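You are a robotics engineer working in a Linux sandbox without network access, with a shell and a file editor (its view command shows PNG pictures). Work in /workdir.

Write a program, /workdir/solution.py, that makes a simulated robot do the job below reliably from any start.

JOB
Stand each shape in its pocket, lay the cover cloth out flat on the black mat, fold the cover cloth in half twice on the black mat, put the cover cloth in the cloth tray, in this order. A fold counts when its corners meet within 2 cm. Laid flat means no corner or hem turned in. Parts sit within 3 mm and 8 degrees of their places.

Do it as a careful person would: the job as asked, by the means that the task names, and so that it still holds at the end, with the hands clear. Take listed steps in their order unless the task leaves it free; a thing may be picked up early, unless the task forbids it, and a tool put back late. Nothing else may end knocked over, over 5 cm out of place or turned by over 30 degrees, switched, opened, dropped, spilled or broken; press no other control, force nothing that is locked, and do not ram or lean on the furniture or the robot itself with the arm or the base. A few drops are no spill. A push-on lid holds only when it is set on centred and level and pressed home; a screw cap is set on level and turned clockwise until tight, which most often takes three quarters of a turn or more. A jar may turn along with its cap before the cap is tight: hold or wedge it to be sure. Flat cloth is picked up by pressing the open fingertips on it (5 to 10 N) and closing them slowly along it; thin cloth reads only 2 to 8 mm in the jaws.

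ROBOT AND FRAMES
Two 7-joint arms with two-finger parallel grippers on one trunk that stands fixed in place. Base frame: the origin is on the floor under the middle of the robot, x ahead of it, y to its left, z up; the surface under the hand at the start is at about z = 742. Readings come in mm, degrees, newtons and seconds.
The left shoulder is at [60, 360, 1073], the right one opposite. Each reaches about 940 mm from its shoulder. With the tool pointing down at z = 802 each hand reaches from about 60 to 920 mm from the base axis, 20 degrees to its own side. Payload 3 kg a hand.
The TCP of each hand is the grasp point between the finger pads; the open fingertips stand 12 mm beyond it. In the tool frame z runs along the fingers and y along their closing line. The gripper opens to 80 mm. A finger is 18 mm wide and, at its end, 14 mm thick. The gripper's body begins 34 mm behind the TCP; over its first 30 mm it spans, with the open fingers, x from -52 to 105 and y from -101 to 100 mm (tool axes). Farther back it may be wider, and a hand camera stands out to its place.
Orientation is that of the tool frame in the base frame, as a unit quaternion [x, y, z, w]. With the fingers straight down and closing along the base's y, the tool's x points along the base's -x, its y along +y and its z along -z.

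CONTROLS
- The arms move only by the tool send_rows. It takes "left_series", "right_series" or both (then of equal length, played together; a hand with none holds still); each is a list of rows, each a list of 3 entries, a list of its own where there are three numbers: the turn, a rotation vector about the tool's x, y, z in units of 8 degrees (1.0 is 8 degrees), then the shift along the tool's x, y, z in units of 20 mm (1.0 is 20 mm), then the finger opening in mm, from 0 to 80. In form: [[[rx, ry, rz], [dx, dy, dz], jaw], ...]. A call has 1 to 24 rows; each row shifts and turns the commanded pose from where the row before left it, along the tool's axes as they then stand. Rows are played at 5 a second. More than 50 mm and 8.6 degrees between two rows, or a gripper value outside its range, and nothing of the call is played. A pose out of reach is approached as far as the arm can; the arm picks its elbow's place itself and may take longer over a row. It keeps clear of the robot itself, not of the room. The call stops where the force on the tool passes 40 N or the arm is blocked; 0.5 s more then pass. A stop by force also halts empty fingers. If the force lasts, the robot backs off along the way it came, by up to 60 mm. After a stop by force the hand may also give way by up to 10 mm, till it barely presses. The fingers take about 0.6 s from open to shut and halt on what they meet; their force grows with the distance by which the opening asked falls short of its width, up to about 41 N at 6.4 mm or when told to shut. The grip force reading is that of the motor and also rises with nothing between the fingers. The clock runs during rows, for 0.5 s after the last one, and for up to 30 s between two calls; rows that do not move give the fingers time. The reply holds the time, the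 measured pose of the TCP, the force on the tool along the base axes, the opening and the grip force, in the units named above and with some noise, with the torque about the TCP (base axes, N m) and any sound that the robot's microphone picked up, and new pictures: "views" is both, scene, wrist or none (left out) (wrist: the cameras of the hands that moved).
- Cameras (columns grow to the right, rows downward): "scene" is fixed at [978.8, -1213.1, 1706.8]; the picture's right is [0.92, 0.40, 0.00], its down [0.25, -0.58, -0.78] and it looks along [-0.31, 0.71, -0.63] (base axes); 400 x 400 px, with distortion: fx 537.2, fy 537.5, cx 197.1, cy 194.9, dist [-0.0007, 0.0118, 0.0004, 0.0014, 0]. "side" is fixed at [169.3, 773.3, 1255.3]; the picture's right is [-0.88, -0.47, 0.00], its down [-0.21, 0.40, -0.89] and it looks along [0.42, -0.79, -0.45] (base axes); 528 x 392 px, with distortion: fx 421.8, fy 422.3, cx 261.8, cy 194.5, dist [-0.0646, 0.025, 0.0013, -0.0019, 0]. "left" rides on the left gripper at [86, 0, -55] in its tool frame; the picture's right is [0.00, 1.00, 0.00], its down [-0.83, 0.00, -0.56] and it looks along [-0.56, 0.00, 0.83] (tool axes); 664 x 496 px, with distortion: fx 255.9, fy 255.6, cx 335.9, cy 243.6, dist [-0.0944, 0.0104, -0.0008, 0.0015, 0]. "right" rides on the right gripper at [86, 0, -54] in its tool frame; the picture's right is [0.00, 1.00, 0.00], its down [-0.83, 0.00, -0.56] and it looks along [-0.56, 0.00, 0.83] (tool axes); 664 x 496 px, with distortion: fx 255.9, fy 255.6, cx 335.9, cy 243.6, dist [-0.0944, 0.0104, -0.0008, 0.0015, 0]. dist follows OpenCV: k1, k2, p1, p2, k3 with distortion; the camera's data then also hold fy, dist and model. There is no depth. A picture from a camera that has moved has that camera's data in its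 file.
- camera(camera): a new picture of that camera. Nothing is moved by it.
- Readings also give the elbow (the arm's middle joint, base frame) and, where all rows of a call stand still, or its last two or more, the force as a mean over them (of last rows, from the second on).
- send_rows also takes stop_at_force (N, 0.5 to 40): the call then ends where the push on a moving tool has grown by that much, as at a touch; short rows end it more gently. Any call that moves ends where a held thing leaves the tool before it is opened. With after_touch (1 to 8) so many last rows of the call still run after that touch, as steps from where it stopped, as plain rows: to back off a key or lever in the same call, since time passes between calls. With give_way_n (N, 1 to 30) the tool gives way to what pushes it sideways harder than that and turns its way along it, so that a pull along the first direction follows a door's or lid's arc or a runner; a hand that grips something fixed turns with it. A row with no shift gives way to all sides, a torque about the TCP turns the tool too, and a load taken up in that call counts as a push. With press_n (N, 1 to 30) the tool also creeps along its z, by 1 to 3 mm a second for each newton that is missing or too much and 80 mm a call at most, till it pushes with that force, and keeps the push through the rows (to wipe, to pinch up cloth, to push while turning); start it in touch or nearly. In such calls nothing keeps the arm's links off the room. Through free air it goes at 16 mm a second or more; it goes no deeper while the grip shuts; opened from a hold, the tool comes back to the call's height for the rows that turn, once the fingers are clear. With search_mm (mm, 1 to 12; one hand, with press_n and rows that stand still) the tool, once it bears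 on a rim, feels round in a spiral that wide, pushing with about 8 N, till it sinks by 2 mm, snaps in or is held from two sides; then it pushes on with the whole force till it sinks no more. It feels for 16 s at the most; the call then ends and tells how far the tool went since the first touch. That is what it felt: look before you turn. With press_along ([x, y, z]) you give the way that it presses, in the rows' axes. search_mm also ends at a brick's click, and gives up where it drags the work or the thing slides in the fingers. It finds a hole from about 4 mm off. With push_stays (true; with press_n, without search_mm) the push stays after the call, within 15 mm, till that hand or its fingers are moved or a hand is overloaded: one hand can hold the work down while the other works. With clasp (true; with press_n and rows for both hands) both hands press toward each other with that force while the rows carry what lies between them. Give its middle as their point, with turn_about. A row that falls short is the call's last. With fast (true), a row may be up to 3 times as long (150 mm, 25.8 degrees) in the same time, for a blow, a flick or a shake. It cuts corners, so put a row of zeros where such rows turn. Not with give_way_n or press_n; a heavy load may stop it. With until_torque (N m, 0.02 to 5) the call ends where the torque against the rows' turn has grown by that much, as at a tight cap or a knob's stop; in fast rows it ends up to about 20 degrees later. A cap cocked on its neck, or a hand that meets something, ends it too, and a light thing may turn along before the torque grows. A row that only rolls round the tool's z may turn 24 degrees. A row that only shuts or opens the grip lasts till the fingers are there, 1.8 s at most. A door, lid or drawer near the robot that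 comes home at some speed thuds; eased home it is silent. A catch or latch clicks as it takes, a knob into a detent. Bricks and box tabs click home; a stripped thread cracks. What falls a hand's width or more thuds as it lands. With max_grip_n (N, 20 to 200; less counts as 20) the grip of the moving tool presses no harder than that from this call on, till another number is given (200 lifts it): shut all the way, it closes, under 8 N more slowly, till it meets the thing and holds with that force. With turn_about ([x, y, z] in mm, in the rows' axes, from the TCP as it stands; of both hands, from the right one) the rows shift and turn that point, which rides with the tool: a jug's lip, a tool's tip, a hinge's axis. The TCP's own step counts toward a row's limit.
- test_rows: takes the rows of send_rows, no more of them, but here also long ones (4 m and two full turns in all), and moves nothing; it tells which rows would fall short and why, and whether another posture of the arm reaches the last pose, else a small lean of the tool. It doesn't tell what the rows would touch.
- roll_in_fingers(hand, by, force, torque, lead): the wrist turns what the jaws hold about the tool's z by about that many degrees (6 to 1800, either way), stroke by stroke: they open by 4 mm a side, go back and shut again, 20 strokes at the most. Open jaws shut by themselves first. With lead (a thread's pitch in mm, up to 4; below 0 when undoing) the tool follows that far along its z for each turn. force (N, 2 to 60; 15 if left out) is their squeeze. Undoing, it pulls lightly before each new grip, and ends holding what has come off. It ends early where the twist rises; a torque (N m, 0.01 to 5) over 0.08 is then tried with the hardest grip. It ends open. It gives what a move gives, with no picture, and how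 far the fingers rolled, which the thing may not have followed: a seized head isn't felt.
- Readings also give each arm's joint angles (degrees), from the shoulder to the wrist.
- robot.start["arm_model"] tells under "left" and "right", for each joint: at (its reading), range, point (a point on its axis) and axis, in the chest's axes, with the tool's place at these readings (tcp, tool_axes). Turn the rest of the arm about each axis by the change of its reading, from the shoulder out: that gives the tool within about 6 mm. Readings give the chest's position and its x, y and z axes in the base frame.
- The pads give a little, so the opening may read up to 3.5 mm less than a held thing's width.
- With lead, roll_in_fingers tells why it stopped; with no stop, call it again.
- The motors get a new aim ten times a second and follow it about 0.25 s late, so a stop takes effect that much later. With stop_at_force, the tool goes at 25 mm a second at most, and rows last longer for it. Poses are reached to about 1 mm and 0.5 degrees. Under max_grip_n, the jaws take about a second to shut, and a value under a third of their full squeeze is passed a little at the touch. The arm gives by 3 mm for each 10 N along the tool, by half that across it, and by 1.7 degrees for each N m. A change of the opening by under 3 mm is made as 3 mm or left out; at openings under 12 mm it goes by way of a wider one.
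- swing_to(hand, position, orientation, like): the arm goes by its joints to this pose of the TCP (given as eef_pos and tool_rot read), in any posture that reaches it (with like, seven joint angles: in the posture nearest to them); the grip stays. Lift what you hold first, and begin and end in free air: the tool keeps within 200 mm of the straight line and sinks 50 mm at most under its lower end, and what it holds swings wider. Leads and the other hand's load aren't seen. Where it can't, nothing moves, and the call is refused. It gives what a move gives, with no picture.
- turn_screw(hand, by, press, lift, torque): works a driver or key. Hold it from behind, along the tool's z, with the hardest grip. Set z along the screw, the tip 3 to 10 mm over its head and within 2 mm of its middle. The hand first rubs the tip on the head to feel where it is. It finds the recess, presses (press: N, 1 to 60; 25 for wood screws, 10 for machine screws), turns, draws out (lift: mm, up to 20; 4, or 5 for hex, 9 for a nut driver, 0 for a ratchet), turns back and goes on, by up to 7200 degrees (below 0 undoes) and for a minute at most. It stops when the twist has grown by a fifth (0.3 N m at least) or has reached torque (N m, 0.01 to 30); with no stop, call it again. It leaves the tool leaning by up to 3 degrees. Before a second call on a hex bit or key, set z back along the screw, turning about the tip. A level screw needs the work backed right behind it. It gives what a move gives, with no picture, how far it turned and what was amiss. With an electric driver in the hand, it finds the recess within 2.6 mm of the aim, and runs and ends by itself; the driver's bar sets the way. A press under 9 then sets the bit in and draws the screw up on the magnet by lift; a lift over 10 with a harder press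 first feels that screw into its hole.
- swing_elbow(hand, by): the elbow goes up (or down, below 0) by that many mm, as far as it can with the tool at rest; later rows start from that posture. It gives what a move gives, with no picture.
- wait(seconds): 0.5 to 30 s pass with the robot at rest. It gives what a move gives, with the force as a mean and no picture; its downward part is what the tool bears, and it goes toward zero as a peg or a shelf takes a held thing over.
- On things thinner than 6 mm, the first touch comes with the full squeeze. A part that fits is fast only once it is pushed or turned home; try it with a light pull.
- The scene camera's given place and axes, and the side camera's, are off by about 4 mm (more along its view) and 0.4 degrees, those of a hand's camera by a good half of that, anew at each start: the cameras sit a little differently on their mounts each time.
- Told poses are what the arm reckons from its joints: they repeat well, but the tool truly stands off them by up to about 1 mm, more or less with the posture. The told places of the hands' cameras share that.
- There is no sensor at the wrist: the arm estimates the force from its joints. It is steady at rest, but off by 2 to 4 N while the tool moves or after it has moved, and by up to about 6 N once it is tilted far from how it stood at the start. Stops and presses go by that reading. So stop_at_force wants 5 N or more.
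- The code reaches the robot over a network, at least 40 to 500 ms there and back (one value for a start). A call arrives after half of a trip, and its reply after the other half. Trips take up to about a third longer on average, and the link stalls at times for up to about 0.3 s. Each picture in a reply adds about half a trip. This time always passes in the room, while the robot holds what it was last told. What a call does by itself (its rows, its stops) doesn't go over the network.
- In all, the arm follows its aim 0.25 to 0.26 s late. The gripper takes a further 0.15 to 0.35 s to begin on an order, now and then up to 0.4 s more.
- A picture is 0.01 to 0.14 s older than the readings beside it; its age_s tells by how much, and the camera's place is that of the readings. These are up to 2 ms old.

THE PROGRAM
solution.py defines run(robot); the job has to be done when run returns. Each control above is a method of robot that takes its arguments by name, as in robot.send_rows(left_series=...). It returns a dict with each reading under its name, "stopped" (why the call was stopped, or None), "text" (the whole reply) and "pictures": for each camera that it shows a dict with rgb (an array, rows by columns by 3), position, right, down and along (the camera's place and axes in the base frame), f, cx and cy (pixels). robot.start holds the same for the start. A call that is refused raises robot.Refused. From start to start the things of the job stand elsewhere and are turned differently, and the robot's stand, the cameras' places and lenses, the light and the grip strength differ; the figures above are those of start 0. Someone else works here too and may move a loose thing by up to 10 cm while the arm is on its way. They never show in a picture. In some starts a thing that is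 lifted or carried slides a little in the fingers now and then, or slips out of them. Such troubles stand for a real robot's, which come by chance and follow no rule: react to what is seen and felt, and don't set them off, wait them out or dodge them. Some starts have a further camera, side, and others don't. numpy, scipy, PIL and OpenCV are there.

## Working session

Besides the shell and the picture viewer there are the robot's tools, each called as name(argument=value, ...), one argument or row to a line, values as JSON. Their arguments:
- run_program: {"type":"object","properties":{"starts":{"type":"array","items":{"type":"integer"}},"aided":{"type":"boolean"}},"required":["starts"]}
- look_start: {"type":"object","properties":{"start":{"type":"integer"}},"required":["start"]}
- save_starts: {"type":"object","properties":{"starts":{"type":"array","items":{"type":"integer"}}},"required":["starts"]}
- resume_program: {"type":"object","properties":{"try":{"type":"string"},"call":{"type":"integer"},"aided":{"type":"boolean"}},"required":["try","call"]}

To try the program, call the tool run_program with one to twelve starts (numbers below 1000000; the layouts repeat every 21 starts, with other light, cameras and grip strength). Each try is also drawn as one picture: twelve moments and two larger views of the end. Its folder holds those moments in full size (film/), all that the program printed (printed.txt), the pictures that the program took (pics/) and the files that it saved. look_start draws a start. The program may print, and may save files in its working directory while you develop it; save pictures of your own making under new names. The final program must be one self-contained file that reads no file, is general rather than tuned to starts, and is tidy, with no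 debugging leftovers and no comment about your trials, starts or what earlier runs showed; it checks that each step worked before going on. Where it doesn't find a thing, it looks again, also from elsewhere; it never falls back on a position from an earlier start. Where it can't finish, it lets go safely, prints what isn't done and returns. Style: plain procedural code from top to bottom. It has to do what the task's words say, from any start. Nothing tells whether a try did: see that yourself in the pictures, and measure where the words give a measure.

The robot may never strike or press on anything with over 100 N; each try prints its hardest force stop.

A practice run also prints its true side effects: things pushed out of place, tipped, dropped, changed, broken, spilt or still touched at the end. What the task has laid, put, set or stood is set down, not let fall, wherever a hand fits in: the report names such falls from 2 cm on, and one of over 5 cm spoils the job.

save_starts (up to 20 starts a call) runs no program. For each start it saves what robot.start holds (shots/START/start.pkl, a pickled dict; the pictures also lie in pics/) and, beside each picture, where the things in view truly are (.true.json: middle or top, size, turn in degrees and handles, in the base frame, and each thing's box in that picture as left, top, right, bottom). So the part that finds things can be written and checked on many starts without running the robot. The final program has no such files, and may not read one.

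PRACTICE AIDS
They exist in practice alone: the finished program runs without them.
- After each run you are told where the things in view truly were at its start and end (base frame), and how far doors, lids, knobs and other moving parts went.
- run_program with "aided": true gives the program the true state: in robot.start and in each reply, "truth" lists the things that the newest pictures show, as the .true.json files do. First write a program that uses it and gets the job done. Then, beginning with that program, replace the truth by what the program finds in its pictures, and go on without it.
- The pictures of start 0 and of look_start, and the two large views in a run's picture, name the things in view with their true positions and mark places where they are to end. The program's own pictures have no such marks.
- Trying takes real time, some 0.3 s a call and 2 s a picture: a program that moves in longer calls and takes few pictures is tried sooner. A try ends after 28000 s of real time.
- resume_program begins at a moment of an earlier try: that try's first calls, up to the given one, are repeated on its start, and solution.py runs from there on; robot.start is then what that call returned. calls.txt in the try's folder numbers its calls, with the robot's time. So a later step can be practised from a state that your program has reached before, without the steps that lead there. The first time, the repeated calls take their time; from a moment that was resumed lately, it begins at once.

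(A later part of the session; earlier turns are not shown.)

```bash
cd /workdir; cat src/c_cloth.py | head -420
```

```text
# ---------------------------------------------------------------- finding the cloth and the tray

CLOTH_SIDE = 374.0
CLOTH_COLOUR = (220, 20, 0.3)
TRAY = rectangle(125, 125)
TRAY_COLOUR = (50, 10, 0.66)
TRAY_RIM = 775.0
SHAPE_TOPS = 797.0


def largest_contour(mask):
    contours = cv2.findContours(mask.astype(np.uint8), cv2.RETR_EXTERNAL, cv2.CHAIN_APPROX_NONE)[0]
    contour = max(contours, key=cv2.contourArea, default=None)
    return contour[:, 0] if contour is not None and cv2.contourArea(contour) > 1500 else None


def lies_over(points, name, outline, margin=0.0):
    return (abs(placed(points - PLACES[name][:2], (0, 0, -PLACES[name][2]))) < outline[0] + margin).all(-1)


def locate_tray(robot):
    """Looks down on the tray's rim, from other places too if it isn't wholly in view."""
    beside = PLACES["mat"] - [0, MAT_HALF + 180]
    views = [PLACES.get("tray", beside)[:2], beside - [100, 120], beside + [120, 0], beside + [0, 120]]
    for view in views:
        travel(robot, "right", within_reach("right", pose(view + [60, 0], 1000, lean=(-16, 0), jaw=80)))
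        picture = look(robot, "right")
        contour = largest_contour(cv2.morphologyEx(colour_mask(picture, TRAY_COLOUR).astype(np.uint8), cv2.MORPH_OPEN, disc(1)))
        if contour is not None:
            rim = onto_plane(picture, pixel_rays(picture, contour), TRAY_RIM)
            middle, size, yaw = cv2.minAreaRect(rim.astype(np.float32))
            log('TRAY', np.array(middle), np.array(size), wrap(yaw, 90) - 90, truth('cloth tray').get('top'), truth('cloth tray').get('yaw'))  #D
            if abs(np.array(size) - 2 * TRAY[0]).max() < 16:
                PLACES["tray"] = np.array([*middle, wrap(yaw, 90) - 90])
                return
    raise Trouble("the tray is not to be seen")


def cloth_share(picture):
    """How much of each pixel the cloth covers, whether it is in shade or has a sheen."""
    inside = colour_mask(picture, CLOTH_COLOUR) & (picture["free"] > 0)
    if not inside.any():
        return np.zeros_like(picture["grey"])
    blueness = cv2.GaussianBlur(picture["colour"] @ np.float32([-0.5, -0.5, 1]), (0, 0), 0.7)
    purity = blueness / (picture["grey"] + 10)
    share = np.maximum(1.2 * blueness / np.median(blueness[inside]), 0.9 * purity / np.median(purity[inside]))
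    share *= 1 - cv2.dilate(shape_pixels(picture, ("slab", "oval")), disc(2))
    return cv2.morphologyEx(np.clip(share, 0, 1), cv2.MORPH_CLOSE, disc(3))


def cloth_outline(pictures, z, around):
    """Points 2 mm apart, counter-clockwise round what the cloth covers at this height in all the pictures."""
    grid = floor_grid(around - 350, around + 350, 1.0, z)
    seen, bare = np.zeros((2, *grid.shape[:2]), np.float32)
    for picture in pictures:
        share = cloth_share(picture)
        seen = np.maximum(seen, sample(picture, share * picture["free"], grid))
        bare = np.maximum(bare, sample(picture, (1 - share) * picture["free"], grid))
    covered = cv2.GaussianBlur(np.minimum(seen, 1 - bare), (0, 0), 1.0)
    contour = largest_contour((covered > 0.45) & ~lies_over(grid[..., :2], "board", BOARD))
    if contour is None:
        raise Trouble("the cloth is not to be seen")
    outline = grid[contour[:, 1], contour[:, 0], :2]
    return ring_points(outline, int(cv2.arcLength(contour, True) / 2))


def find_table_edge(pictures):
    """The x at which the light table ends, between the mat and the robot."""
    grid = floor_grid(PLACES["mat"] - [MAT_HALF + 200, 250], PLACES["mat"] - [MAT_HALF, -250], 2.0, TABLE_Z)
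    greens = [sample(picture, picture["colour"][..., 1] * picture["free"], grid) for picture in pictures]
    profile = np.median(np.max([green / max(np.percentile(green, 99), 1) for green in greens], 0), 1)
    return float(grid[np.argmax(profile > 0.75 * profile.max()), 0, 0])


def true_cloth():  #D
    c = truth('cover cloth')  #D
    return c and ([[int(v) for v in k] for k in c['own_corners']], c['lies_open'], c['top_z'])  #D
def view_cloth(robot):
    """The cloth's outline on the mat, as both hands see it from two places each."""
    pictures = []
    for offset, yaw in (((-110, 150), -55), ((50, 160), -105)):
        views = {hand: within_reach(hand, pose(PLACES["mat"] + np.array(offset) * [1, SIDE[hand]], 1010, yaw * SIDE[hand], jaw=80))
                 for hand in HANDS}
        go(robot, views)
        for hand in HANDS:
            straighten_arm(robot, hand)
        pictures += [look(robot, hand) for hand in HANDS]
    log('VIEW', true_cloth())  #D
    if "table edge" not in PLACES:
        PLACES["table edge"] = find_table_edge(pictures)
        log('EDGE', PLACES['table edge'])  #D
    return cloth_outline(pictures, MAT_Z + 3, PLACES["mat"])


def find_tips(outline):
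    """Where the outline juts out: the place, the way inward, and how much it looks like a corner of the cloth."""
    angles, inward = [], 0
    for reach in (9, 22):
        before, after = ((np.roll(outline, way * reach, 0) - outline) @ [1, 1j] for way in (1, -1))
        angles.append(np.angle(before / after, deg=True) % 360)
        inward = inward + toward(np.angle(after, deg=True) + angles[-1] / 2)
    sharpest = np.min([np.roll(angles[0], shift) for shift in range(-10, 11)], 0)
    flaws = [np.maximum(angle - 95, (80 - angle) / 3).clip(0) for angle in angles]
    return [(outline[k], unit(inward[k]), -flaws[0][k] - flaws[1][k] / 3)
            for k in np.flatnonzero((angles[0] == sharpest) & (angles[0] < 165))]


def fit_corners(outline):
    """The four-sided figure that fits an outline, and by how much each strays from the other at worst."""
    middle, size, yaw = cv2.minAreaRect(outline.astype(np.float32))
    corners = placed(rectangle(size[0] / 2, size[1] / 2), np.array([*middle, yaw]))
    for _ in range(3):
        normals = side_normals(corners)
        nearest = (outline @ normals.T - (corners * normals).sum(1)).argmax(1)
        lines = []
        for side in range(4):
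            points = np.vstack([outline[nearest == side], corners[[side, (side + 1) % 4]]])
            dx, dy, x, y = cv2.fitLine(points.astype(np.float32), cv2.DIST_HUBER, 0, 0.01, 0.01)[:, 0]
            lines.append(np.array([dy, -dx, y * dx - x * dy], float))
        crossings = np.cross(np.roll(lines, 1, 0), lines)
        corners = crossings[:, :2] / crossings[:, 2:]
    figure = corners.astype(np.float32)
    strays = [abs(cv2.pointPolygonTest(figure, tuple(point), True)) for point in outline]
    strays += [np.linalg.norm(outline - corner, axis=1).min() for corner in corners]
    return np.roll(corners, -int(corners.sum(1).argmax()), 0), float(max(strays))


def side_lengths(corners):
    return np.linalg.norm(np.roll(corners, -1, 0) - corners, axis=1)


# ---------------------------------------------------------------- handling the cloth with both hands

PINCH_Z = MAT_Z + 17
LAY_Z = MAT_Z + 24
LOOSE_Z = MAT_Z + 45
HAND_BODY = np.array([(0, 95, -34), (0, -95, -34), (105, 25, -36), (105, -25, -36), (-52, 0, -34), (50, 50, -34),
                      (50, -50, -34), (0, 32, -10), (0, -32, -10)])


def headroom(target):
    """How far the gripper's body stays above the table, the tray and the shapes in the board."""
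    points = HAND_BODY @ tool_axes(target).T + target[:3]
    floor = np.full(len(points), MAT_Z)
    for name, outline, top in (("tray", TRAY, TRAY_RIM), ("board", BOARD, SHAPE_TOPS)):
        if name in PLACES:
            floor[lies_over(points[:, :2], name, outline, 12)] = top
    return float((points[:, 2] - floor).min())


def pair(middle, z, facing, gap, jaw=np.nan):
    """Poses in which the hands face each other, the left one along that heading.

    They lean as far as it takes to keep the wrists apart, to reach, and to stay clear of what stands about;
    down on the mat only so that both fingertips stay level.
    """
    most_tilt = float(np.clip((gap - 140 - 125 * toward(facing)[0] ** 2) / 7, -20, 24))
    tilts = sorted({min(tilt, most_tilt) for tilt in range(-20, 25, 4)}, key=abs)
    leans = sorted(range(-20, 31, 5), key=abs) if z > PINCH_Z else [0]
    poses = {}
    for hand in HANDS:
        yaw = facing + 90 - 90 * SIDE[hand]
        spot = middle - gap / 2 * toward(yaw)
        options = [pose(spot, z, yaw, lean * outward(hand, spot) - tilt * toward(yaw), jaw)
                   for lean in leans for tilt in tilts]
        poses[hand] = next((option for option in options if leeway(hand, option) > 10), None)
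        if poses[hand] is None:
            poses[hand] = max(options, key=lambda option: leeway(hand, option))
    return poses


def leeway(hand, target):
    """The least of the margins that a pose has, in reach and in headroom."""
    spare = spare_reach(hand, target)
    return min(spare, 555 - spare, headroom(target))


def pair_fits(poses):
    return all(leeway(hand, target) > 5 for hand, target in poses.items())


def drawn_in(middle, way, z, facing, gap):
    """The middle of a pair of hands, moved along the way as far as it takes for them to fit."""
    spots = [middle + along * way for along in range(0, 150, 5)]
    return next((spot for spot in spots if pair_fits(pair(spot, z, facing, gap))), middle)


def pair_now():
    return pair_at(where("left")[:2], where("right")[:2])


def in_step(pairs):
    return {hand: [poses[hand] for poses in pairs] for hand in HANDS}


def wheel(robot, middle, z, facing, gap, jaw=np.nan, step=45.0):
    """Takes the hands to a new pair of poses, turning them round each other."""
    from_middle, from_facing, from_gap = pair_now()
    states = np.linspace([*from_middle, where("left")[2], from_facing, from_gap], [*middle, z, facing, gap],
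                         int(abs(facing - from_facing) / 30) + 2)
    go(robot, in_step([pair(state[:2], *state[2:], jaw) for state in states[1:]]), step)


def press(robot, targets, jaw, force):
    """Sets the fingertips on the cloth."""
    go(robot, {hand: [shifted(target, z=PINCH_Z + height, jaw=jaw) for height in (45, 15, 4, 0)] for hand, target in targets.items()})
    hold_still(robot, targets, [jaw] * 5, press_n=force)


def pinch(robot, targets, width):
    """Presses the open fingertips on the cloth and closes them along it. A hand that gets nothing tries again, wider."""
    missing = targets
    for jaw in (width, width + 8, width + 16):
        press(robot, missing, jaw, 8)
        rows = [[[0, 0, 0], [0, 0, -0.002], float(narrower)] for narrower in np.arange(jaw - 4, 12, -4)]
        note(robot.send_rows(**{hand + "_series": rows for hand in missing}))
        log('  closing', READINGS['stopped'])  #D
        hold_still(robot, missing, [0], press_n=6)
        log('PINCHED', [opening(h) for h in targets], true_cloth())  #D
        missing = {hand: target for hand, target in targets.items() if not holds_cloth(hand)}
        if not missing:
            break
    check_hold(targets)


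def holds_cloth(hand):
    return ASKED_JAW.get(hand) == 0 and 0.9 < opening(hand) < 14


def check_hold(hands):
    if not all(holds_cloth(hand) for hand in hands):
        raise Trouble("the cloth is not in the fingers")


def pair_at(left, right):
    """The middle, the facing and the gap of hands at these two spots."""
    return (left + right) / 2, wrap(heading(right - left) + 90) - 90, norm(right - left)


def pinch_pair(robot, spots, width):
    middle, facing, gap = pair_at(*spots)
    wheel(robot, middle, 880, facing, gap, width)
    pinch(robot, pair(middle, PINCH_Z - 3, facing, gap), width)


def release(robot, hands, way, z, width=32):
    """Opens the fingers and draws them off the cloth's edge at this height."""
    hold_still(robot, hands, [width])
    move(robot, {hand: [shifted(where(hand), along * way, z=z) for along in (8, 36)] for hand in hands}, step=15)
    go(robot, {hand: within_reach(hand, shifted(where(hand), z=880)) for hand in hands})


def swing_down(robot, end, end_z, way, facing, gap, hanging, run):
    """Swings the hanging cloth out, then trails it back along the way while sinking, so that it lands stretched out."""
    z = MAT_Z + hanging + 22
    turn = drawn_in(end - run * way, way, z, facing, gap)
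    far = pair(turn, z, facing, gap)
    go(robot, {hand: shifted(far[hand], 49 * round(np.sqrt(hanging) / 4.6) * way) for hand in HANDS}, step=25)
    note(robot.wait(seconds=1.5))
    check_hold(HANDS)
    last = drawn_in(end, -way, end_z, facing, gap)
    log('SWING', turn, last, end, gap, true_cloth())  #D
    go(robot, in_step([far, pair(last, end_z, facing, gap)]), step=49.5)


# ---------------------------------------------------------------- laying the cloth flat

HEM_BITE = 27.0                     # from a hem to the ridge that is pinched up beside it
CORNER_GAP = CLOTH_SIDE - 28        # between the hands, when they hold the two ends of a hem
AHEAD = np.array([1.0, 0.0])


def cloth_home():
    """Where the middle of the flat cloth is to be: amid the mat, unless the board reaches over that."""
    board, square = placed(BOARD, PLACES["board"]), rectangle(CLOTH_SIDE / 2, CLOTH_SIDE / 2)
    spots = [PLACES["mat"] + shift for shift in itertools.product(range(-16, 17, 4), repeat=2)]
    return max(spots, key=lambda spot: min(gap_between(spot + square, board), 25) - norm(spot - PLACES["mat"]) / 4)


def choose_hem(outline, tried, sideways):
    """Spots for the left and the right hand, at the two tips that are likeliest to be the ends of one hem.

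    Tips where the fingers have just been count less. Also tells whether the cloth lies beyond them.
    """
    choices = []
    for left, right in itertools.permutations(find_tips(outline), 2):
        _, facing, length = pair_at(left[0], right[0])
        axes = toward(np.array([facing, facing + 90]))
        spots = [tip + np.clip(axes @ inward * [15, 38], -HEM_BITE, HEM_BITE) @ axes for tip, inward, _ in (left, right)]
        if length < 135 or abs(facing + 90) > 100 or min(spots[0][0], spots[1][0]) < PLACES["table edge"] + 38:
            continue
        across = (outline - left[0]) @ axes[1]
        merit = left[2] + right[2] + min(length, CLOTH_SIDE) / 5 - min(max(length - CLOTH_SIDE - 12, 0), 50)
        merit -= min(across.max(), -across.min(), 80) / 2 + (left[0][0] + right[0][0]) / 20
        merit -= 25 * sum(norm(spot - old) < 60 for spot in spots for old in tried) ** 2
        merit += 100 * (sideways and abs(facing + 90) > 40 and length > 280) - 20 * (facing > -35)
        choices.append((merit, spots, across.mean() > 0))
    for merit, spots, beyond in sorted(choices, key=lambda choice: -choice[0]):
        middle, facing, gap = pair_at(*spots)
        if pair_fits(pair(middle, PINCH_Z - 3, facing, gap)):
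            log('CHOSE', merit, spots, beyond)  #D
            return spots, beyond
    return None, False


def trail_out(robot, outline):
    """Takes the cloth with one hand where that is easiest, and draws it out across the mat."""
    options = []
    for hand, (tip, inward, _) in itertools.product(HANDS, find_tips(outline)):
        grip = pose(tip + 22 * inward, PINCH_Z - 3, easy_yaw(hand, tip) + wrap(heading(inward) - easy_yaw(hand, tip), 180))
        if grip[0] > PLACES["table edge"] + 38:
            options.append((min(leeway(hand, grip), 15) + np.random.rand(), hand, grip))
    if not options:
        raise Trouble("the cloth offers no hold")
    _, hand, grip = max(options)
    stand_aside(robot, OTHER[hand])
    travel(robot, hand, shifted(grip, z=880, jaw=40))
    pinch(robot, {hand: grip}, 40)
    go(robot, {hand: within_reach(hand, shifted(grip, z=950))})
    put_cloth_down(robot)


def stretch(robot):
    """Lifts the cloth off the mat and parts the hands till it is taut. Gives the gap at which it just hangs straight."""
    middle, facing, gap = pair_now()
    wheel(robot, drawn_in(middle, -AHEAD, 880, facing, gap), 880, facing, gap, step=30)
    middle = np.array([min(PLACES["mat"][0], 600), PLACES["mat"][1]])
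    wheel(robot, middle, 1130, -90, gap, step=35)
    check_hold(HANDS)
    move(robot, pair(middle, 1130, -90, CLOTH_SIDE * np.sqrt(2)), step=20, stop_at_force=5)
    gap = pair_now()[2] - 7
    log('STRETCHED', gap)  #D
    go(robot, pair(middle, 1130, -90, gap))
    check_hold(HANDS)
    return gap


def draw_onto_mat(robot):
    """Slides the spread cloth to its place with the fingertips near its far hem, and gives its outline there."""
    inset = 28
    goal = cloth_home() + (CLOTH_SIDE / 2 - inset - 8) * AHEAD
    for _ in range(4):
        outline = view_cloth(robot)
        (far_left, _, _, far_right), stray = fit_corners(outline)
        yaw = heading(far_left - far_right) + 90
        spot = (far_left + far_right) / 2 + inset * toward(yaw)
        log('FLAT? draw', side_lengths(fit_corners(outline)[0]), stray, goal - spot)  #D
        if stray > 40 or abs(yaw - 180) > 20 or spot[0] > goal[0] - 12:
            return outline
        tilt = next((tilt for tilt in range(0, 30, 2) if spare_reach("right", pose(goal, PINCH_Z, 180, (tilt, 0))) > 10), 30)
        start = pose(spot, PINCH_Z, yaw, -tilt * toward(yaw))
        travel(robot, "left", shifted(where("left"), (-150, 150)))
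        travel(robot, "right", shifted(start, z=830, jaw=70))
        press(robot, {"right": start}, 70, 11)
        move(robot, {"right": pose(goal, where("right")[2], 180, (tilt, 0))}, step=10, press_n=11)
        go(robot, {"right": shifted(where("right"), z=850)})
    return view_cloth(robot)


def put_cloth_down(robot):
    """Lowers whatever the hands still hold, trailing it across the mat if it hangs from one, and lets go of it."""
    holding = [hand for hand in HANDS if holds_cloth(hand)]
    if len(holding) == 1 and where(holding[0])[2] > 900:
        hand, way = holding[0], unit([-0.6, SIDE[holding[0]]])
        stand_aside(robot, OTHER[hand])
        travel(robot, hand, within_reach(hand, pose(PLACES["mat"] - 130 * way, 1150, -90 * SIDE[hand])))
        move(robot, {hand: pose(PLACES["mat"] + 130 * way, LOOSE_Z, -90 * SIDE[hand])})
    elif holding:
        move(robot, {hand: shifted(where(hand), z=min(where(hand)[2], LOOSE_Z + 20)) for hand in holding})
    hold_still(robot, HANDS, [50])
    for hand in HANDS:
        move(robot, {hand: within_reach(hand, shifted(where(hand), z=max(where(hand)[2], 880)))})
    for hand in sorted(HANDS, key=lambda hand: where(hand)[0]):
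        stand_aside(robot, hand)


def spread(outline):
    """The share of the whole cloth's area that an outline holds."""
    return cv2.contourArea(outline.astype(np.float32)) / CLOTH_SIDE ** 2


def lies_flat(outline):
    corners, stray = fit_corners(outline)
    log('FLAT?', corners, side_lengths(corners), stray, int(1000 * spread(outline)))  #D
    return stray < 11 and spread(outline) > 0.962 and abs(outline - PLACES["mat"]).max() < MAT_HALF


def lay_flat(robot):
    """Spreads the cloth by two tips, over and over, until it lies on the mat as a full square, and gives its corners.

    Laid away from the robot, it offers the corners of its free edge. Held by those, it is laid toward the robot
    with the pinched hem over the table's edge, where that falls open, and is then drawn back onto the mat.
    """
    homeward, misses, tried = False, 0, []
    for _ in range(DEV.get('rounds', 20)):
        try:
            outline = draw_onto_mat(robot) if homeward else view_cloth(robot)
            if lies_flat(outline):
                return fit_corners(outline)[0]
            spots, beyond = choose_hem(outline, tried, misses % 3 == 2)
            fresh, homeward, misses = not homeward, False, misses + 1
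            if spots is None:
                trail_out(robot, outline)
                continue
            tried += spots
            pinch_pair(robot, spots, 40)
            gap = stretch(robot)
            if abs(gap - CORNER_GAP) < 16:
                homeward, misses = fresh and beyond and spread(outline) > 0.55, 0
            end = np.array([PLACES["table edge"] - 14 if homeward else PLACES["mat"][0] + 145, cloth_home()[1]])
            swing_down(robot, end, LOOSE_Z, -AHEAD if homeward else AHEAD, -90, gap, CLOTH_SIDE - HEM_BITE, 362)
            hold_still(robot, HANDS, [40])
            tried = [where(hand)[:2] for hand in HANDS]
            go(robot, {hand: within_reach(hand, shifted(where(hand), z=850)) for hand in HANDS})
        except Trouble as trouble:
            print("Starting over with the cloth:", trouble)
            log('TROUBLE', trouble)  #D
            homeward = False
```

```bash
cd /workdir; sed -n 420,470p src/c_cloth.py; cat src/z_main.py; cat dev/m_flat.py; cat dev/build.sh dev/rs.sh dev/cs.sh dev/cl.sh dev/lg.sh; ls dev
```

```text
            homeward = False
            put_cloth_down(robot)
    raise Trouble("the cloth does not lie flat")


# ---------------------------------------------------------------- folding the cloth and putting it away

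def fold(robot, spots, width, end, way, facing):
    """Pinches up a ridge between two spots, lifts it so that both halves hang down, and lays them out along the way."""
    pinch_pair(robot, spots, width)
    middle, _, gap = pair_now()
    wheel(robot, middle, 850, facing, gap + 1, step=20)
    end = drawn_in(end, -way, LAY_Z, facing, gap)
    swing_down(robot, end, LAY_Z, way, facing, gap + 1, CLOTH_SIDE / 2 - width / 4, 298)


def fold_once(robot, corners):
    far_left, near_left, near_right, far_right = corners
    ends = [(far + near) / 2 + unit(near - far) * (CLOTH_SIDE - norm(near - far)) / 4
            for far, near in ((far_left, near_left), (far_right, near_right))]
    across = unit(ends[1] - ends[0])
    fold(robot, [ends[0] + 11 * across, ends[1] - 11 * across], 40, cloth_home() - 160 * AHEAD, -AHEAD, -90)
    release(robot, HANDS, -AHEAD, LAY_Z + 3)


def fold_again(robot, corners):
    far_left, near_left, near_right, far_right = corners
    spine, hem = (near_left + near_right) / 2, (far_left + far_right) / 2
    across, way = unit(hem - spine), toward(-90)
    fold(robot, [spine + 16 * across, hem - 16 * across], 55, PLACES["mat"] + [-90, -150], way, 0)
    release(robot, HANDS, way, LAY_Z - 4)


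def carry_to_tray(robot, corners):
    _, _, near_right, far_right = corners
    yaw = heading(far_right - near_right)
    width = DEV.get('tw', 30)
    grip = pose((near_right + far_right) / 2 + (DEV.get('bite', 23) - width / 2) * toward(yaw + 90), PINCH_Z, yaw, 3 * toward(yaw + 90))
    travel(robot, "right", shifted(grip, z=850, jaw=width))
    pinch(robot, {"right": grip}, width)
    tray, way = PLACES["tray"][:2], toward(PLACES["tray"][2])
    path = [pose(tray + along * way, z, PLACES["tray"][2] + 90)
            for along, z in ((-220, 935), (-160, 910), (-90, 900), (-10, 835), (45, 778), (72, LAY_Z + 2))]
    go(robot, {"right": [shifted(grip, z=805), shifted(grip, -20 * way, z=900), path[0]]}, step=20)
    note(robot.wait(seconds=1.0))
    check_hold(["right"])
    go(robot, {"right": path[1:]}, step=20)
    release(robot, ["right"], way, LAY_Z - 2)


def run(robot):
    note(robot.start)
    study_mat(robot)
    stand_shapes(robot)


def shape_now(robot, tag):
    c, stray = fit_corners(view_cloth(robot))
    log('FLAT?', tag, c, side_lengths(c), stray)
    return c
def tray_view(robot):
    travel(robot, 'right', pose(PLACES['tray'][:2] + [0, 60], 880, -60, jaw=80)); look(robot, 'right'); log('INTRAY', true_cloth())
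def run(robot):
    note(robot.start)
    try:
        study_mat(robot)
        t = next(t for t in robot.start['truth'] if t['name'] == 'shape board')
        PLACES['board'] = np.array([*t['centre'][:2], t['yaw']])
        locate_tray(robot)
        DEV['rounds'] = 7
        DEV['looks'] = 1
        fold_once(robot, lay_flat(robot))
        fold_again(robot, shape_now(robot, 1))
        carry_to_tray(robot, shape_now(robot, 2))
        tray_view(robot)
    except Exception:
        log('TROUBLE', traceback.format_exc().replace('\n', ' | ')[-200:])
    log('END')
#!/bin/bash
# build.sh [main file] ; with "final" strips the development lines
cd /workdir
if [ "$1" = final ]; then cat src/[a-y]_*.py src/z_main.py | grep -v '#D$' > solution.py
else cat src/[a-y]_*.py ${1:-src/z_main.py} > solution.py; fi
python3 -m py_compile solution.py && wc -l solution.py
#!/bin/bash
# rs.sh RUN CALL mainfile : builds with the state of that run's last look up to CALL
cd /workdir
python3 - "$1" "$2" > /tmp/state.py <<'PY'
import sys,glob,pickle,numpy as np
fs=[f for f in sorted(glob.glob(f'runs/{sys.argv[1]}/look*.pkl')) if int(f.split('look')[1][:-4])<=int(sys.argv[2])]
_,_,_,_,m,pl=pickle.load(open(fs[-1],'rb'))
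print("\n\ndef resume(robot):\n    from numpy import array\n    note(robot.start)\n    MOUNT.update(%s)\n    PLACES.update(%s)"%(repr(m).replace('\n',''),repr(pl).replace('\n','')))
print("    for h in HANDS:\n        if opening(h) < 12: ASKED_JAW[h] = 0")
print("def shape_now(robot, tag):\n    c, stray = fit_corners(view_cloth(robot)); log('FLAT?', tag, c, side_lengths(c), stray); return c")
PY
cat /tmp/state.py $3 > /tmp/main.py; dev/build.sh /tmp/main.py
#!/bin/bash
/workdir/dev/cl.sh $1 "VIEW|FLAT|PINCHED|STRETCHED|TROUBLE|INTRAY|CHOSE" 40 | sed -E 's/VIEW \(\[\[[^]]*\]\],/(/; s/ #[0-9]+ CHOSE (-?[0-9]+)[^TF]*([TF])(rue|alse)/ \1\2/; s/\.[0-9]*( |\])/\1/g; s/FLAT\? //; s/TROUBLE.*Trouble:/!!/'
#!/bin/bash
for r in /workdir/runs/$1*; do echo == $(basename $r); /workdir/dev/lg.sh $(basename $r) "${2:-VIEW|FLAT|PINCHED|STRETCHED|TROUBLE|INTRAY}" 400 | sed -E 's/^ *[0-9.]+ [0-9]+ //; s/(PINCHED \[[^]]*\]).*/\1/; s/(FLAT\? [0-9]? ?)\[\[.*\]\] /\1/; s/, /,/g; s/\],\[/ /g; s/^#[0-9]+ (FLAT|PINCHED|STRETCHED)/\1/; s/PINCHED/P/; s/STRETCHED/gap/' | cut -c1-200 | tr '\n' ' ' | sed -E 's/ (#[0-9]+ (VIEW|INTRAY))/\n\1/g' | head -${3:-14}; echo; done
#!/bin/bash
# lg.sh run regex [width]
grep -E "$2" /workdir/runs/$1/log.txt | if [ -z "$MV" ]; then grep -v -E " (mv|jaw) [lr] "; else cat; fi | sed "s/array//g; s/'//g; s/np.float64//g; s/\(\.[0-9][0-9]\)[0-9]*/\1/g; s/\.0\b//g; s/  */ /g; s/, side: None//; s/the commanded pose.*//" | cut -c1-${3:-170}
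base0.py
base1.py
build.sh
c_cloth_splay.py
cl.sh
colstat.py
crop.py
cs.sh
e1.py
e10.py
e11.py
e12.py
e13.py
e14.py
e15.py
e16.py
e17.py
e2.py
e3.py
e4.py
e5.py
e6.py
e7.py
e8.py
e9.py
ed.py
lg.sh
m_fall.py
m_flat.py
m_gap.py
m_shapes.py
m_x.py
mont.py
off.py
pin.py
rs.sh
show.sh
summ.py
t1.py
t10.py
t11.py
t12.py
t2.py
t3.py
t4.py
t5.py
t6.py
t7.py
t8.py
t9.py
v1.py
v2.py
v3.py
vis.py
```

```bash
cd /workdir; cat src/b_shapes.py | head -330
```

```text
# ---------------------------------------------------------------- finding the board and the shapes

BOARD = rectangle(124, 62)
BOARD_TOP = 760.0
POCKET_FLOOR = 746.0
POCKET_PLAY = 2.0
UPRIGHT_REACH = 782.0       # from the shoulder, with the fingers straight down
CIRCLE = toward(np.arange(0, 360, 15))
CENTRED = set()             # the shapes that were seen from close by to stand in the middle of their pockets

# Outlines lie as they do in the board. A colour is a hue, its range and the least saturation.
# A shape looks the same after a turn by its period. Grips are the headings along which fingers may close,
# and sides are those that face down when it has fallen over.
SHAPES = {
    "square": dict(outline=rectangle(14, 14), height=45, colour=(8, 8, 0.55),
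                   pocket=(-93, 31), period=90, grips=(0,), sides=(0,)),
    "thick cylinder": dict(outline=20 * CIRCLE, height=36, colour=(225, 18, 0.55),
                           pocket=(-31, 31), period=15, grips=(0,), sides=(0,)),
    "hexagon": dict(outline=19 * CIRCLE[::4], height=42, colour=(47, 10, 0.66),
                    pocket=(31, 31), period=60, grips=(90,), sides=(90,)),
    "triangle": dict(outline=22 * CIRCLE[6::8], height=40, colour=(114, 28, 0.55),
                     pocket=(93, 31), period=120, grips=(90,), sides=(270,)),
    "thin cylinder": dict(outline=12 * CIRCLE, height=50, colour=(25, 8, 0.68),
                          pocket=(-93, -31), period=15, grips=(0,), sides=(0,)),
    "slab": dict(outline=rectangle(9, 22), height=36, colour=(299, 25, 0.5),
                 pocket=(-31, -31), period=180, grips=(0, 90), sides=(0, 90)),
    "diamond": dict(outline=CIRCLE[::6] * [14, 23], height=40, colour=(342, 18, 0.36),
                    pocket=(31, -31), period=180, grips=(31.3, -31.3), sides=(31.3,)),
    "oval": dict(outline=CIRCLE * [13.5, 22], height=38, colour=(181, 18, 0.55),
                 pocket=(93, -31), period=180, grips=(0,), sides=(0,)),
}


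def pocket_place(name, board):
    return np.append(placed(SHAPES[name]["pocket"], board), board[2])


def is_round(name):
    return SHAPES[name]["period"] < 30


def board_edges():
    """Points on the rims of the board and its pockets, with normals that point to the lighter side."""
    points, normals = along_sides(BOARD, 8)
    for shape in SHAPES.values():
        rim, out = along_sides(shape["outline"], 6)
        points = np.vstack([points, rim + POCKET_PLAY * out + shape["pocket"]])
        normals = np.vstack([normals, out])
    return points, normals


def shape_pixels(picture, names=SHAPES):
    coloured = np.any([colour_mask(picture, SHAPES[name]["colour"]) for name in names], 0)
    return cv2.morphologyEx(coloured.astype(np.uint8), cv2.MORPH_OPEN, disc(2))


def fit_board(picture, board):
    """Draws a guess of the board's place onto the edges in view. Also gives the share of them that fit.

    The board may be propped up by the mat; how much higher it seems is noted in the picture.
    """
    points, normals = board_edges()
    on_rim = (abs(points) >= BOARD[0]).any(1)
    plain = picture["free"] * (1 - shape_pixels(picture))
    yellowness = 20 + picture["colour"] @ [0.5, 0.5, -0.8]
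    guess = np.append(board, 0.0)
    for search in (8, 5, 3, 2):
        ways, arms = placed(normals, (0, 0, guess[2])), placed(points, (0, 0, guess[2]))
        slants = ((arms + guess[:2] - picture["position"][:2]) * ways).sum(1) / (picture["position"][2] - BOARD_TOP)
        wall_shows = (slants < 0) == on_rim
        offsets = np.arange(-search - 2, search + 2.1, 0.5)
        probes = at_height(placed(points[:, None] + normals[:, None] * offsets[:, None], guess), BOARD_TOP + guess[3])
        probes[on_rim & wall_shows, :, 2] += TABLE_Z - BOARD_TOP
        shade = np.where(on_rim[:, None], sample(picture, yellowness, probes), sample(picture, picture["grey"], probes))
        shade = cv2.GaussianBlur(shade, (5, 1), 1.0)
        step = shade[:, 6:-2] - shade[:, 2:-6]
        found, strength = peak_offsets(np.where(on_rim[:, None], abs(step), step), offsets[4:-4])
        in_view = sample(picture, plain, probes).min(1) > 0.5
        good = in_view & (strength > 0.07 * shade.mean(1) + 1) & (abs(found) < search - 0.3)
        levers = np.column_stack([ways, np.radians(arms[:, 0] * ways[:, 1] - arms[:, 1] * ways[:, 0]), slants])
        change = np.zeros(4)
        for _ in range(5):
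            weights = good * np.where(wall_shows, 0.5, 1) / np.hypot(1, (found - levers @ change) / (search / 5))
            weighted = levers.T * (weights / (1 + slants ** 2)) ** 2
            change = np.linalg.solve(weighted @ levers + 0.2 * np.eye(4), weighted @ found - [0, 0, 0, 0.2 * guess[3]])
        guess += change
    picture["board rise"] = guess[3]
    DEV['dz'] = guess[3]  #D
    return guess[:3], float((good & (abs(found - levers @ change) < 1.2)).sum() / (in_view.sum() + 15))


def locate_board(picture):
    """Searches a picture for eight pockets, each either dark or filled by its own shape."""
    cell = 3.0
    grid = floor_grid((250, -150), (1120, 650), cell, BOARD_TOP)
    grey = cv2.medianBlur(sample(picture, np.where(picture["free"], picture["grey"], 255), grid), 3)
    grey[grey == 0] = 255
    covered = cv2.dilate(sample(picture, shape_pixels(picture), grid), disc(1)) > 0.5
    filled = cv2.morphologyEx(grey * ~covered, cv2.MORPH_CLOSE, disc(9))
    dark = (grey < 0.75 * filled) & (filled < 0.55 * np.percentile(picture["grey"], 85)) & ~covered
    signs = []
    for shape in SHAPES.values():
        top = at_height(grid[..., :2], POCKET_FLOOR + shape["height"] - 8)
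        sign = np.maximum(dark, 1.5 * sample(picture, colour_mask(picture, shape["colour"]), top))
        signs.append(cv2.GaussianBlur(sign, (0, 0), 2.5) - cv2.GaussianBlur(sign, (0, 0), 9))
    guesses = []
    for yaw in range(0, 360, 4):
        score = 0
        for name, sign in zip(SHAPES, signs):
            row, column = pocket_place(name, (0, 0, yaw))[:2] / cell
            score = score + cv2.warpAffine(sign, np.array([[1, 0, -column], [0, 1, -row]]), sign.shape[::-1])
        guesses.append((score.max(), *grid[np.unravel_index(score.argmax(), score.shape)][:2], yaw))
    best = max(guesses)
    flipped = max(guess for guess in guesses if abs(wrap(guess[3] - best[3])) > 160)
    fits = [(fit_board(picture, guess[1:]), guess[0]) for guess in (best, flipped)]
    return max(fits, key=lambda fit: fit[0][1] + fit[1] / 8)[0]


def body(name, side=None):
    """A shape's corners above the middle of its foot, standing or else lying on the side that faces that heading."""
    shape = SHAPES[name]
    corners = np.vstack([at_height(shape["outline"], 0), at_height(shape["outline"], shape["height"])])
    if side is None:
        return corners
    down, across = corners[:, :2] @ toward(side), corners[:, :2] @ toward(side + 90)
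    return np.column_stack([corners[:, 2] - shape["height"] / 2, across, down.max() - down])


def sharpest_edge(picture, ring):
    """Moves each point of a ring of pixels in or out to where the colour changes fastest."""
    normals, offsets = side_normals(ring), np.arange(-3.5, 3.6, 0.5)
    probes = (ring[:, None] + normals[:, None] * offsets[:, None]).astype(np.float32)
    colours = cv2.remap(picture["colour"], probes[..., 0], probes[..., 1], cv2.INTER_LINEAR)
    colours -= 0.75 * colours.mean(2, keepdims=True)
    change = np.linalg.norm(colours[:, 2:] - colours[:, :-2], axis=2)
    return ring + normals * peak_offsets(change, offsets[1:-1])[0][:, None]


def blobs(picture, name):
    """Patches of a shape's colour: the rays to points round each, and whether nothing hides its edge there."""
    mask = cv2.morphologyEx(colour_mask(picture, SHAPES[name]["colour"]).astype(np.uint8), cv2.MORPH_OPEN, disc(1))
    hidden = cv2.dilate(shape_pixels(picture, SHAPES.keys() - {name}), disc(4)) | (picture["free"] == 0)
    found = []
    for contour in cv2.findContours(mask, cv2.RETR_EXTERNAL, cv2.CHAIN_APPROX_NONE)[0]:
        if cv2.contourArea(contour) > 120:
            pixels = ring_points(hull(contour[:, 0]), 48)
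            columns, rows = np.round(pixels).astype(int).T
            rays = pixel_rays(picture, sharpest_edge(picture, pixels))
            found.append(dict(middle=rays.mean(0), rays=rays, sure=hidden[rows, columns] == 0))
    return found


def outline_misfit(picture, blob, corners):
    """By how many mm the outline of these corners passes the patch, at each point round it."""
    outline = hull(to_rays(picture, corners))
    normals = side_normals(outline)
    misfit = ((outline * normals).sum(1) - blob["rays"] @ normals.T).min(1)
    misfit *= depth_at(picture, blob["middle"], corners[:, 2].mean())
    return np.where(blob["sure"] | (misfit < 0), misfit, 0.05 * misfit)


def resting_misfit(place, picture, blob, corners, rim):
    """The misfit of a body at a place; below a pocket's rim it shows only through the opening."""
    corners = np.column_stack([placed(corners[:, :2], place), corners[:, 2]])
    misfit = outline_misfit(picture, blob, corners)
    if rim is None:
        return misfit
    return np.minimum(misfit, outline_misfit(picture, blob, np.vstack([corners[corners[:, 2] > BOARD_TOP], rim])))


def fit_resting(picture, blob, name, foot, side, yaws, rim=None):
    """The reading of a patch as a shape that rests in the given way."""
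    corners = body(name, side) + [0, 0, foot]
    middle = onto_plane(picture, blob["middle"], (corners[:, 2].max() + (foot if rim is None else BOARD_TOP)) / 2)
    args = (picture, blob, corners, rim)
    guesses = sorted(([*middle, yaw] for yaw in yaws), key=lambda place: norm(resting_misfit(place, *args)))
    best = min((least_squares(resting_misfit, guess, args=args, loss="soft_l1", max_nfev=15) for guess in guesses[:2]),
               key=lambda fit: fit.cost)
    misfit = np.sqrt(2 * best.cost / max(blob["sure"].sum(), 1)) + 2 * (1 - blob["sure"].mean()) ** 2
    return dict(place=best.x, misfit=float(misfit), foot=foot, side=side, seated=rim is not None)


def pocket_rim(name):
    outline = SHAPES[name]["outline"]
    after = side_normals(outline)
    before = np.roll(after, 1, 0)
    return outline + POCKET_PLAY * (before + after) / (1 + (before * after).sum(1, keepdims=True))


def read_blob(picture, blob, name):
    """The likeliest reading of a patch: the shape in its pocket, standing elsewhere or, failing those, lying."""
    shape, pocket = SHAPES[name], pocket_place(name, PLACES["board"])
    middle = onto_plane(picture, blob["middle"], BOARD_TOP + 5)
    readings = []
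    if norm(middle - pocket[:2]) < 30:
        rise = float(np.clip(picture.get("board rise", 0), -2, 3))
        rim = at_height(placed(pocket_rim(name), pocket), BOARD_TOP + rise)
        seated = fit_resting(picture, blob, name, POCKET_FLOOR + rise, None, [pocket[2]], rim)
        if norm((seated["place"] - pocket)[:2]) < 6:
            readings.append((seated["misfit"] - 0.6, seated))
    feet = [MAT_Z if abs(middle - PLACES["mat"]).max() < MAT_HALF else TABLE_Z]
    if gap_between(placed(BOARD, PLACES["board"]), middle + CIRCLE) < 0:
        feet.append(BOARD_TOP)
    for side, foot in itertools.product((None, *shape["sides"]), feet):
        doubt = 0 if side is None else 0.3
        if not any(score < 0.3 + doubt for score, _ in readings):
            reading = fit_resting(picture, blob, name, foot, side, range(0, shape["period"] if side is None else 360, 15))
            readings.append((reading["misfit"] + doubt, reading))
    return min(readings, key=lambda pair: pair[0])[1]


def find_shape(picture, name):
    """Where a shape is and how it rests, with the misfit of that reading; None if it isn't seen."""
    readings = []
    for blob in blobs(picture, name):
        x, y = onto_plane(picture, blob["middle"], BOARD_TOP)
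        size = np.ptp(blob["rays"] @ CIRCLE.T, axis=0).max() * depth_at(picture, blob["middle"], BOARD_TOP)
        if 20 < size < 110 and 200 < x < 1100 and -350 < y < 680:
            readings.append(read_blob(picture, blob, name))
    return min((reading for reading in readings if reading["misfit"] < 2.5), key=lambda r: r["misfit"], default=None)


def true_shape(name):  #D
    t = next((t for t in READINGS.get('truth') or [] if name[:6] in t['name']), {})  #D
    if t and name == 'triangle': t = dict(t, centre=(np.append(-5.5 * toward(t['yaw'] + 90), 0) + t['centre']).round(1).tolist())  #D
    return [t.get(k) for k in ('centre', 'yaw', 'tilt', 'foot_top_z')]  #D
def true_miss(name):  #D
    t, s = truth('shape board'), true_shape(name)  #D
    if not t or not s[0]: return None  #D
    m = np.array([*s[0][:2], s[1]]) - pocket_place(name, np.array([*t['centre'][:2], t['yaw']]))  #D
    return np.array([*m[:2], wrap(m[2], SHAPES[name]['period']), s[2], s[3][0]])  #D
def survey(robot):
    """Finds the board and the shapes, looking from further places as long as one is missing or in doubt."""
    stand_aside(robot, "right")
    edge = PLACES["mat"][1] + MAT_HALF
    views = [PLACES.get("board", np.array([720, edge + 170]))[:2] - [20, 0]]
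    views += [(x, edge + y) for x, y in ((520, 180), (390, 230), (620, 370), (560, 0), (790, 230), (370, 0))]
    pictures, boards = [], []
    for view in views:
        travel(robot, "left", within_reach("left", pose(view, 970, jaw=80)))
        pictures.append(look(robot, "left"))
        boards.append(locate_board(pictures[-1]))
        board, share = max(boards, key=lambda fit: fit[1])
        log('BOARD', boards[-1], truth('shape board').get('centre'), truth('shape board').get('yaw'))  #D
        if share < 0.52:
            continue
        board_seen(board)
        for name in SHAPES:
            readings = filter(None, (find_shape(picture, name) for picture in pictures))
            PLACES[name] = min(readings, key=lambda reading: reading["misfit"], default=None)
        if all(PLACES[name] and PLACES[name]["misfit"] < 1 + 0.6 * PLACES[name]["seated"] for name in SHAPES):
            break
    if share < 0.52:
        raise Trouble("the board is not to be seen")
    for name in SHAPES: log('SHAPE', name, PLACES[name], true_shape(name))  #D
    things = [PLACES.get("table", mat_outline()), placed(BOARD, board)] + [footprint(name) for name in loose_shapes()]
    PLACES["table"] = hull(np.vstack(things))


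def board_seen(board):
    """Notes the board's place. If it has shifted without being dragged, it now belongs where it was put."""
    home = PLACES.setdefault("board home", board)
    before = PLACES.get("board", board)
    if norm((board - before)[:2]) > (45 if PLACES.pop("board unsure", False) else 20):
        PLACES["board home"] = home + board - before
        log('BOARD JUMP', before, board)  #D
    PLACES["board"] = board


def track_board(picture):
    board, share = fit_board(picture, PLACES["board"])
    log('BOARD', board, '%.2f' % share, truth('shape board').get('centre'), truth('shape board').get('yaw'))  #D
    if share < 0.45:
        raise Trouble("the board is not where it was seen")
    PLACES["board"] = board
    return board


def footprint(name):
    shape = PLACES[name]
    place = pocket_place(name, PLACES["board"]) if shape["seated"] else shape["place"]
    return placed(hull(body(name, shape["side"])[:, :2]), place)


def seated_shapes():
    return [name for name in SHAPES if PLACES.get(name) and PLACES[name]["seated"]]


def loose_shapes():
    return [name for name in SHAPES if PLACES.get(name) and not PLACES[name]["seated"]]


def obstacles_for(name):
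    return [placed(BOARD, PLACES["board"])] + [footprint(other) for other in SHAPES if other != name and PLACES[other]]


def free_spot(name, room=40, keep_out=()):
    """A place beside the mat with room round it, close to the shape and amid things seen to stand on the table."""
    obstacles, table = obstacles_for(name) + list(keep_out), PLACES["table"].astype(np.float32)
    merits = []
    for spot in floor_grid((300, PLACES["mat"][1] + MAT_HALF + 30), (800, 560), 15.0, 0)[..., :2].reshape(-1, 2):
        if cv2.pointPolygonTest(table, tuple(spot), True) > 10 and 350 < norm(spot - shoulder("left")[:2]) < 680:
            gap = min(gap_between(spot + 24 * CIRCLE[::3], outline) for outline in obstacles)
            merits.append((min(gap, room) - norm(spot - PLACES[name]["place"][:2]) / 25, *spot))
    if not merits:
        raise Trouble(f"there is no room to put the {name} down")
    return np.array(max(merits)[1:])


# ---------------------------------------------------------------- handling the shapes

GRIP_DEPTH = 5.0            # of the grasp point under a shape's top
CARRY_Z = 850.0


def grip_span(name, closing):
    """A shape's width along a heading of its own, and the middle of that width."""
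    extent = SHAPES[name]["outline"] @ toward(closing)
    return np.ptp(extent), toward(closing) * (extent.max() + extent.min()) / 2


def tilted_pose(spot, z, yaw, tilt, jaw=np.nan):
    """A pose of the left hand, tilted about its closing line; a tilt above zero lifts the camera."""
    middle = easy_yaw("left", spot)
    return pose(spot, z, middle + wrap(yaw - middle), -tilt * toward(yaw), jaw)


def grip_pose(name, place, foot, grip, jaw=np.nan):
```

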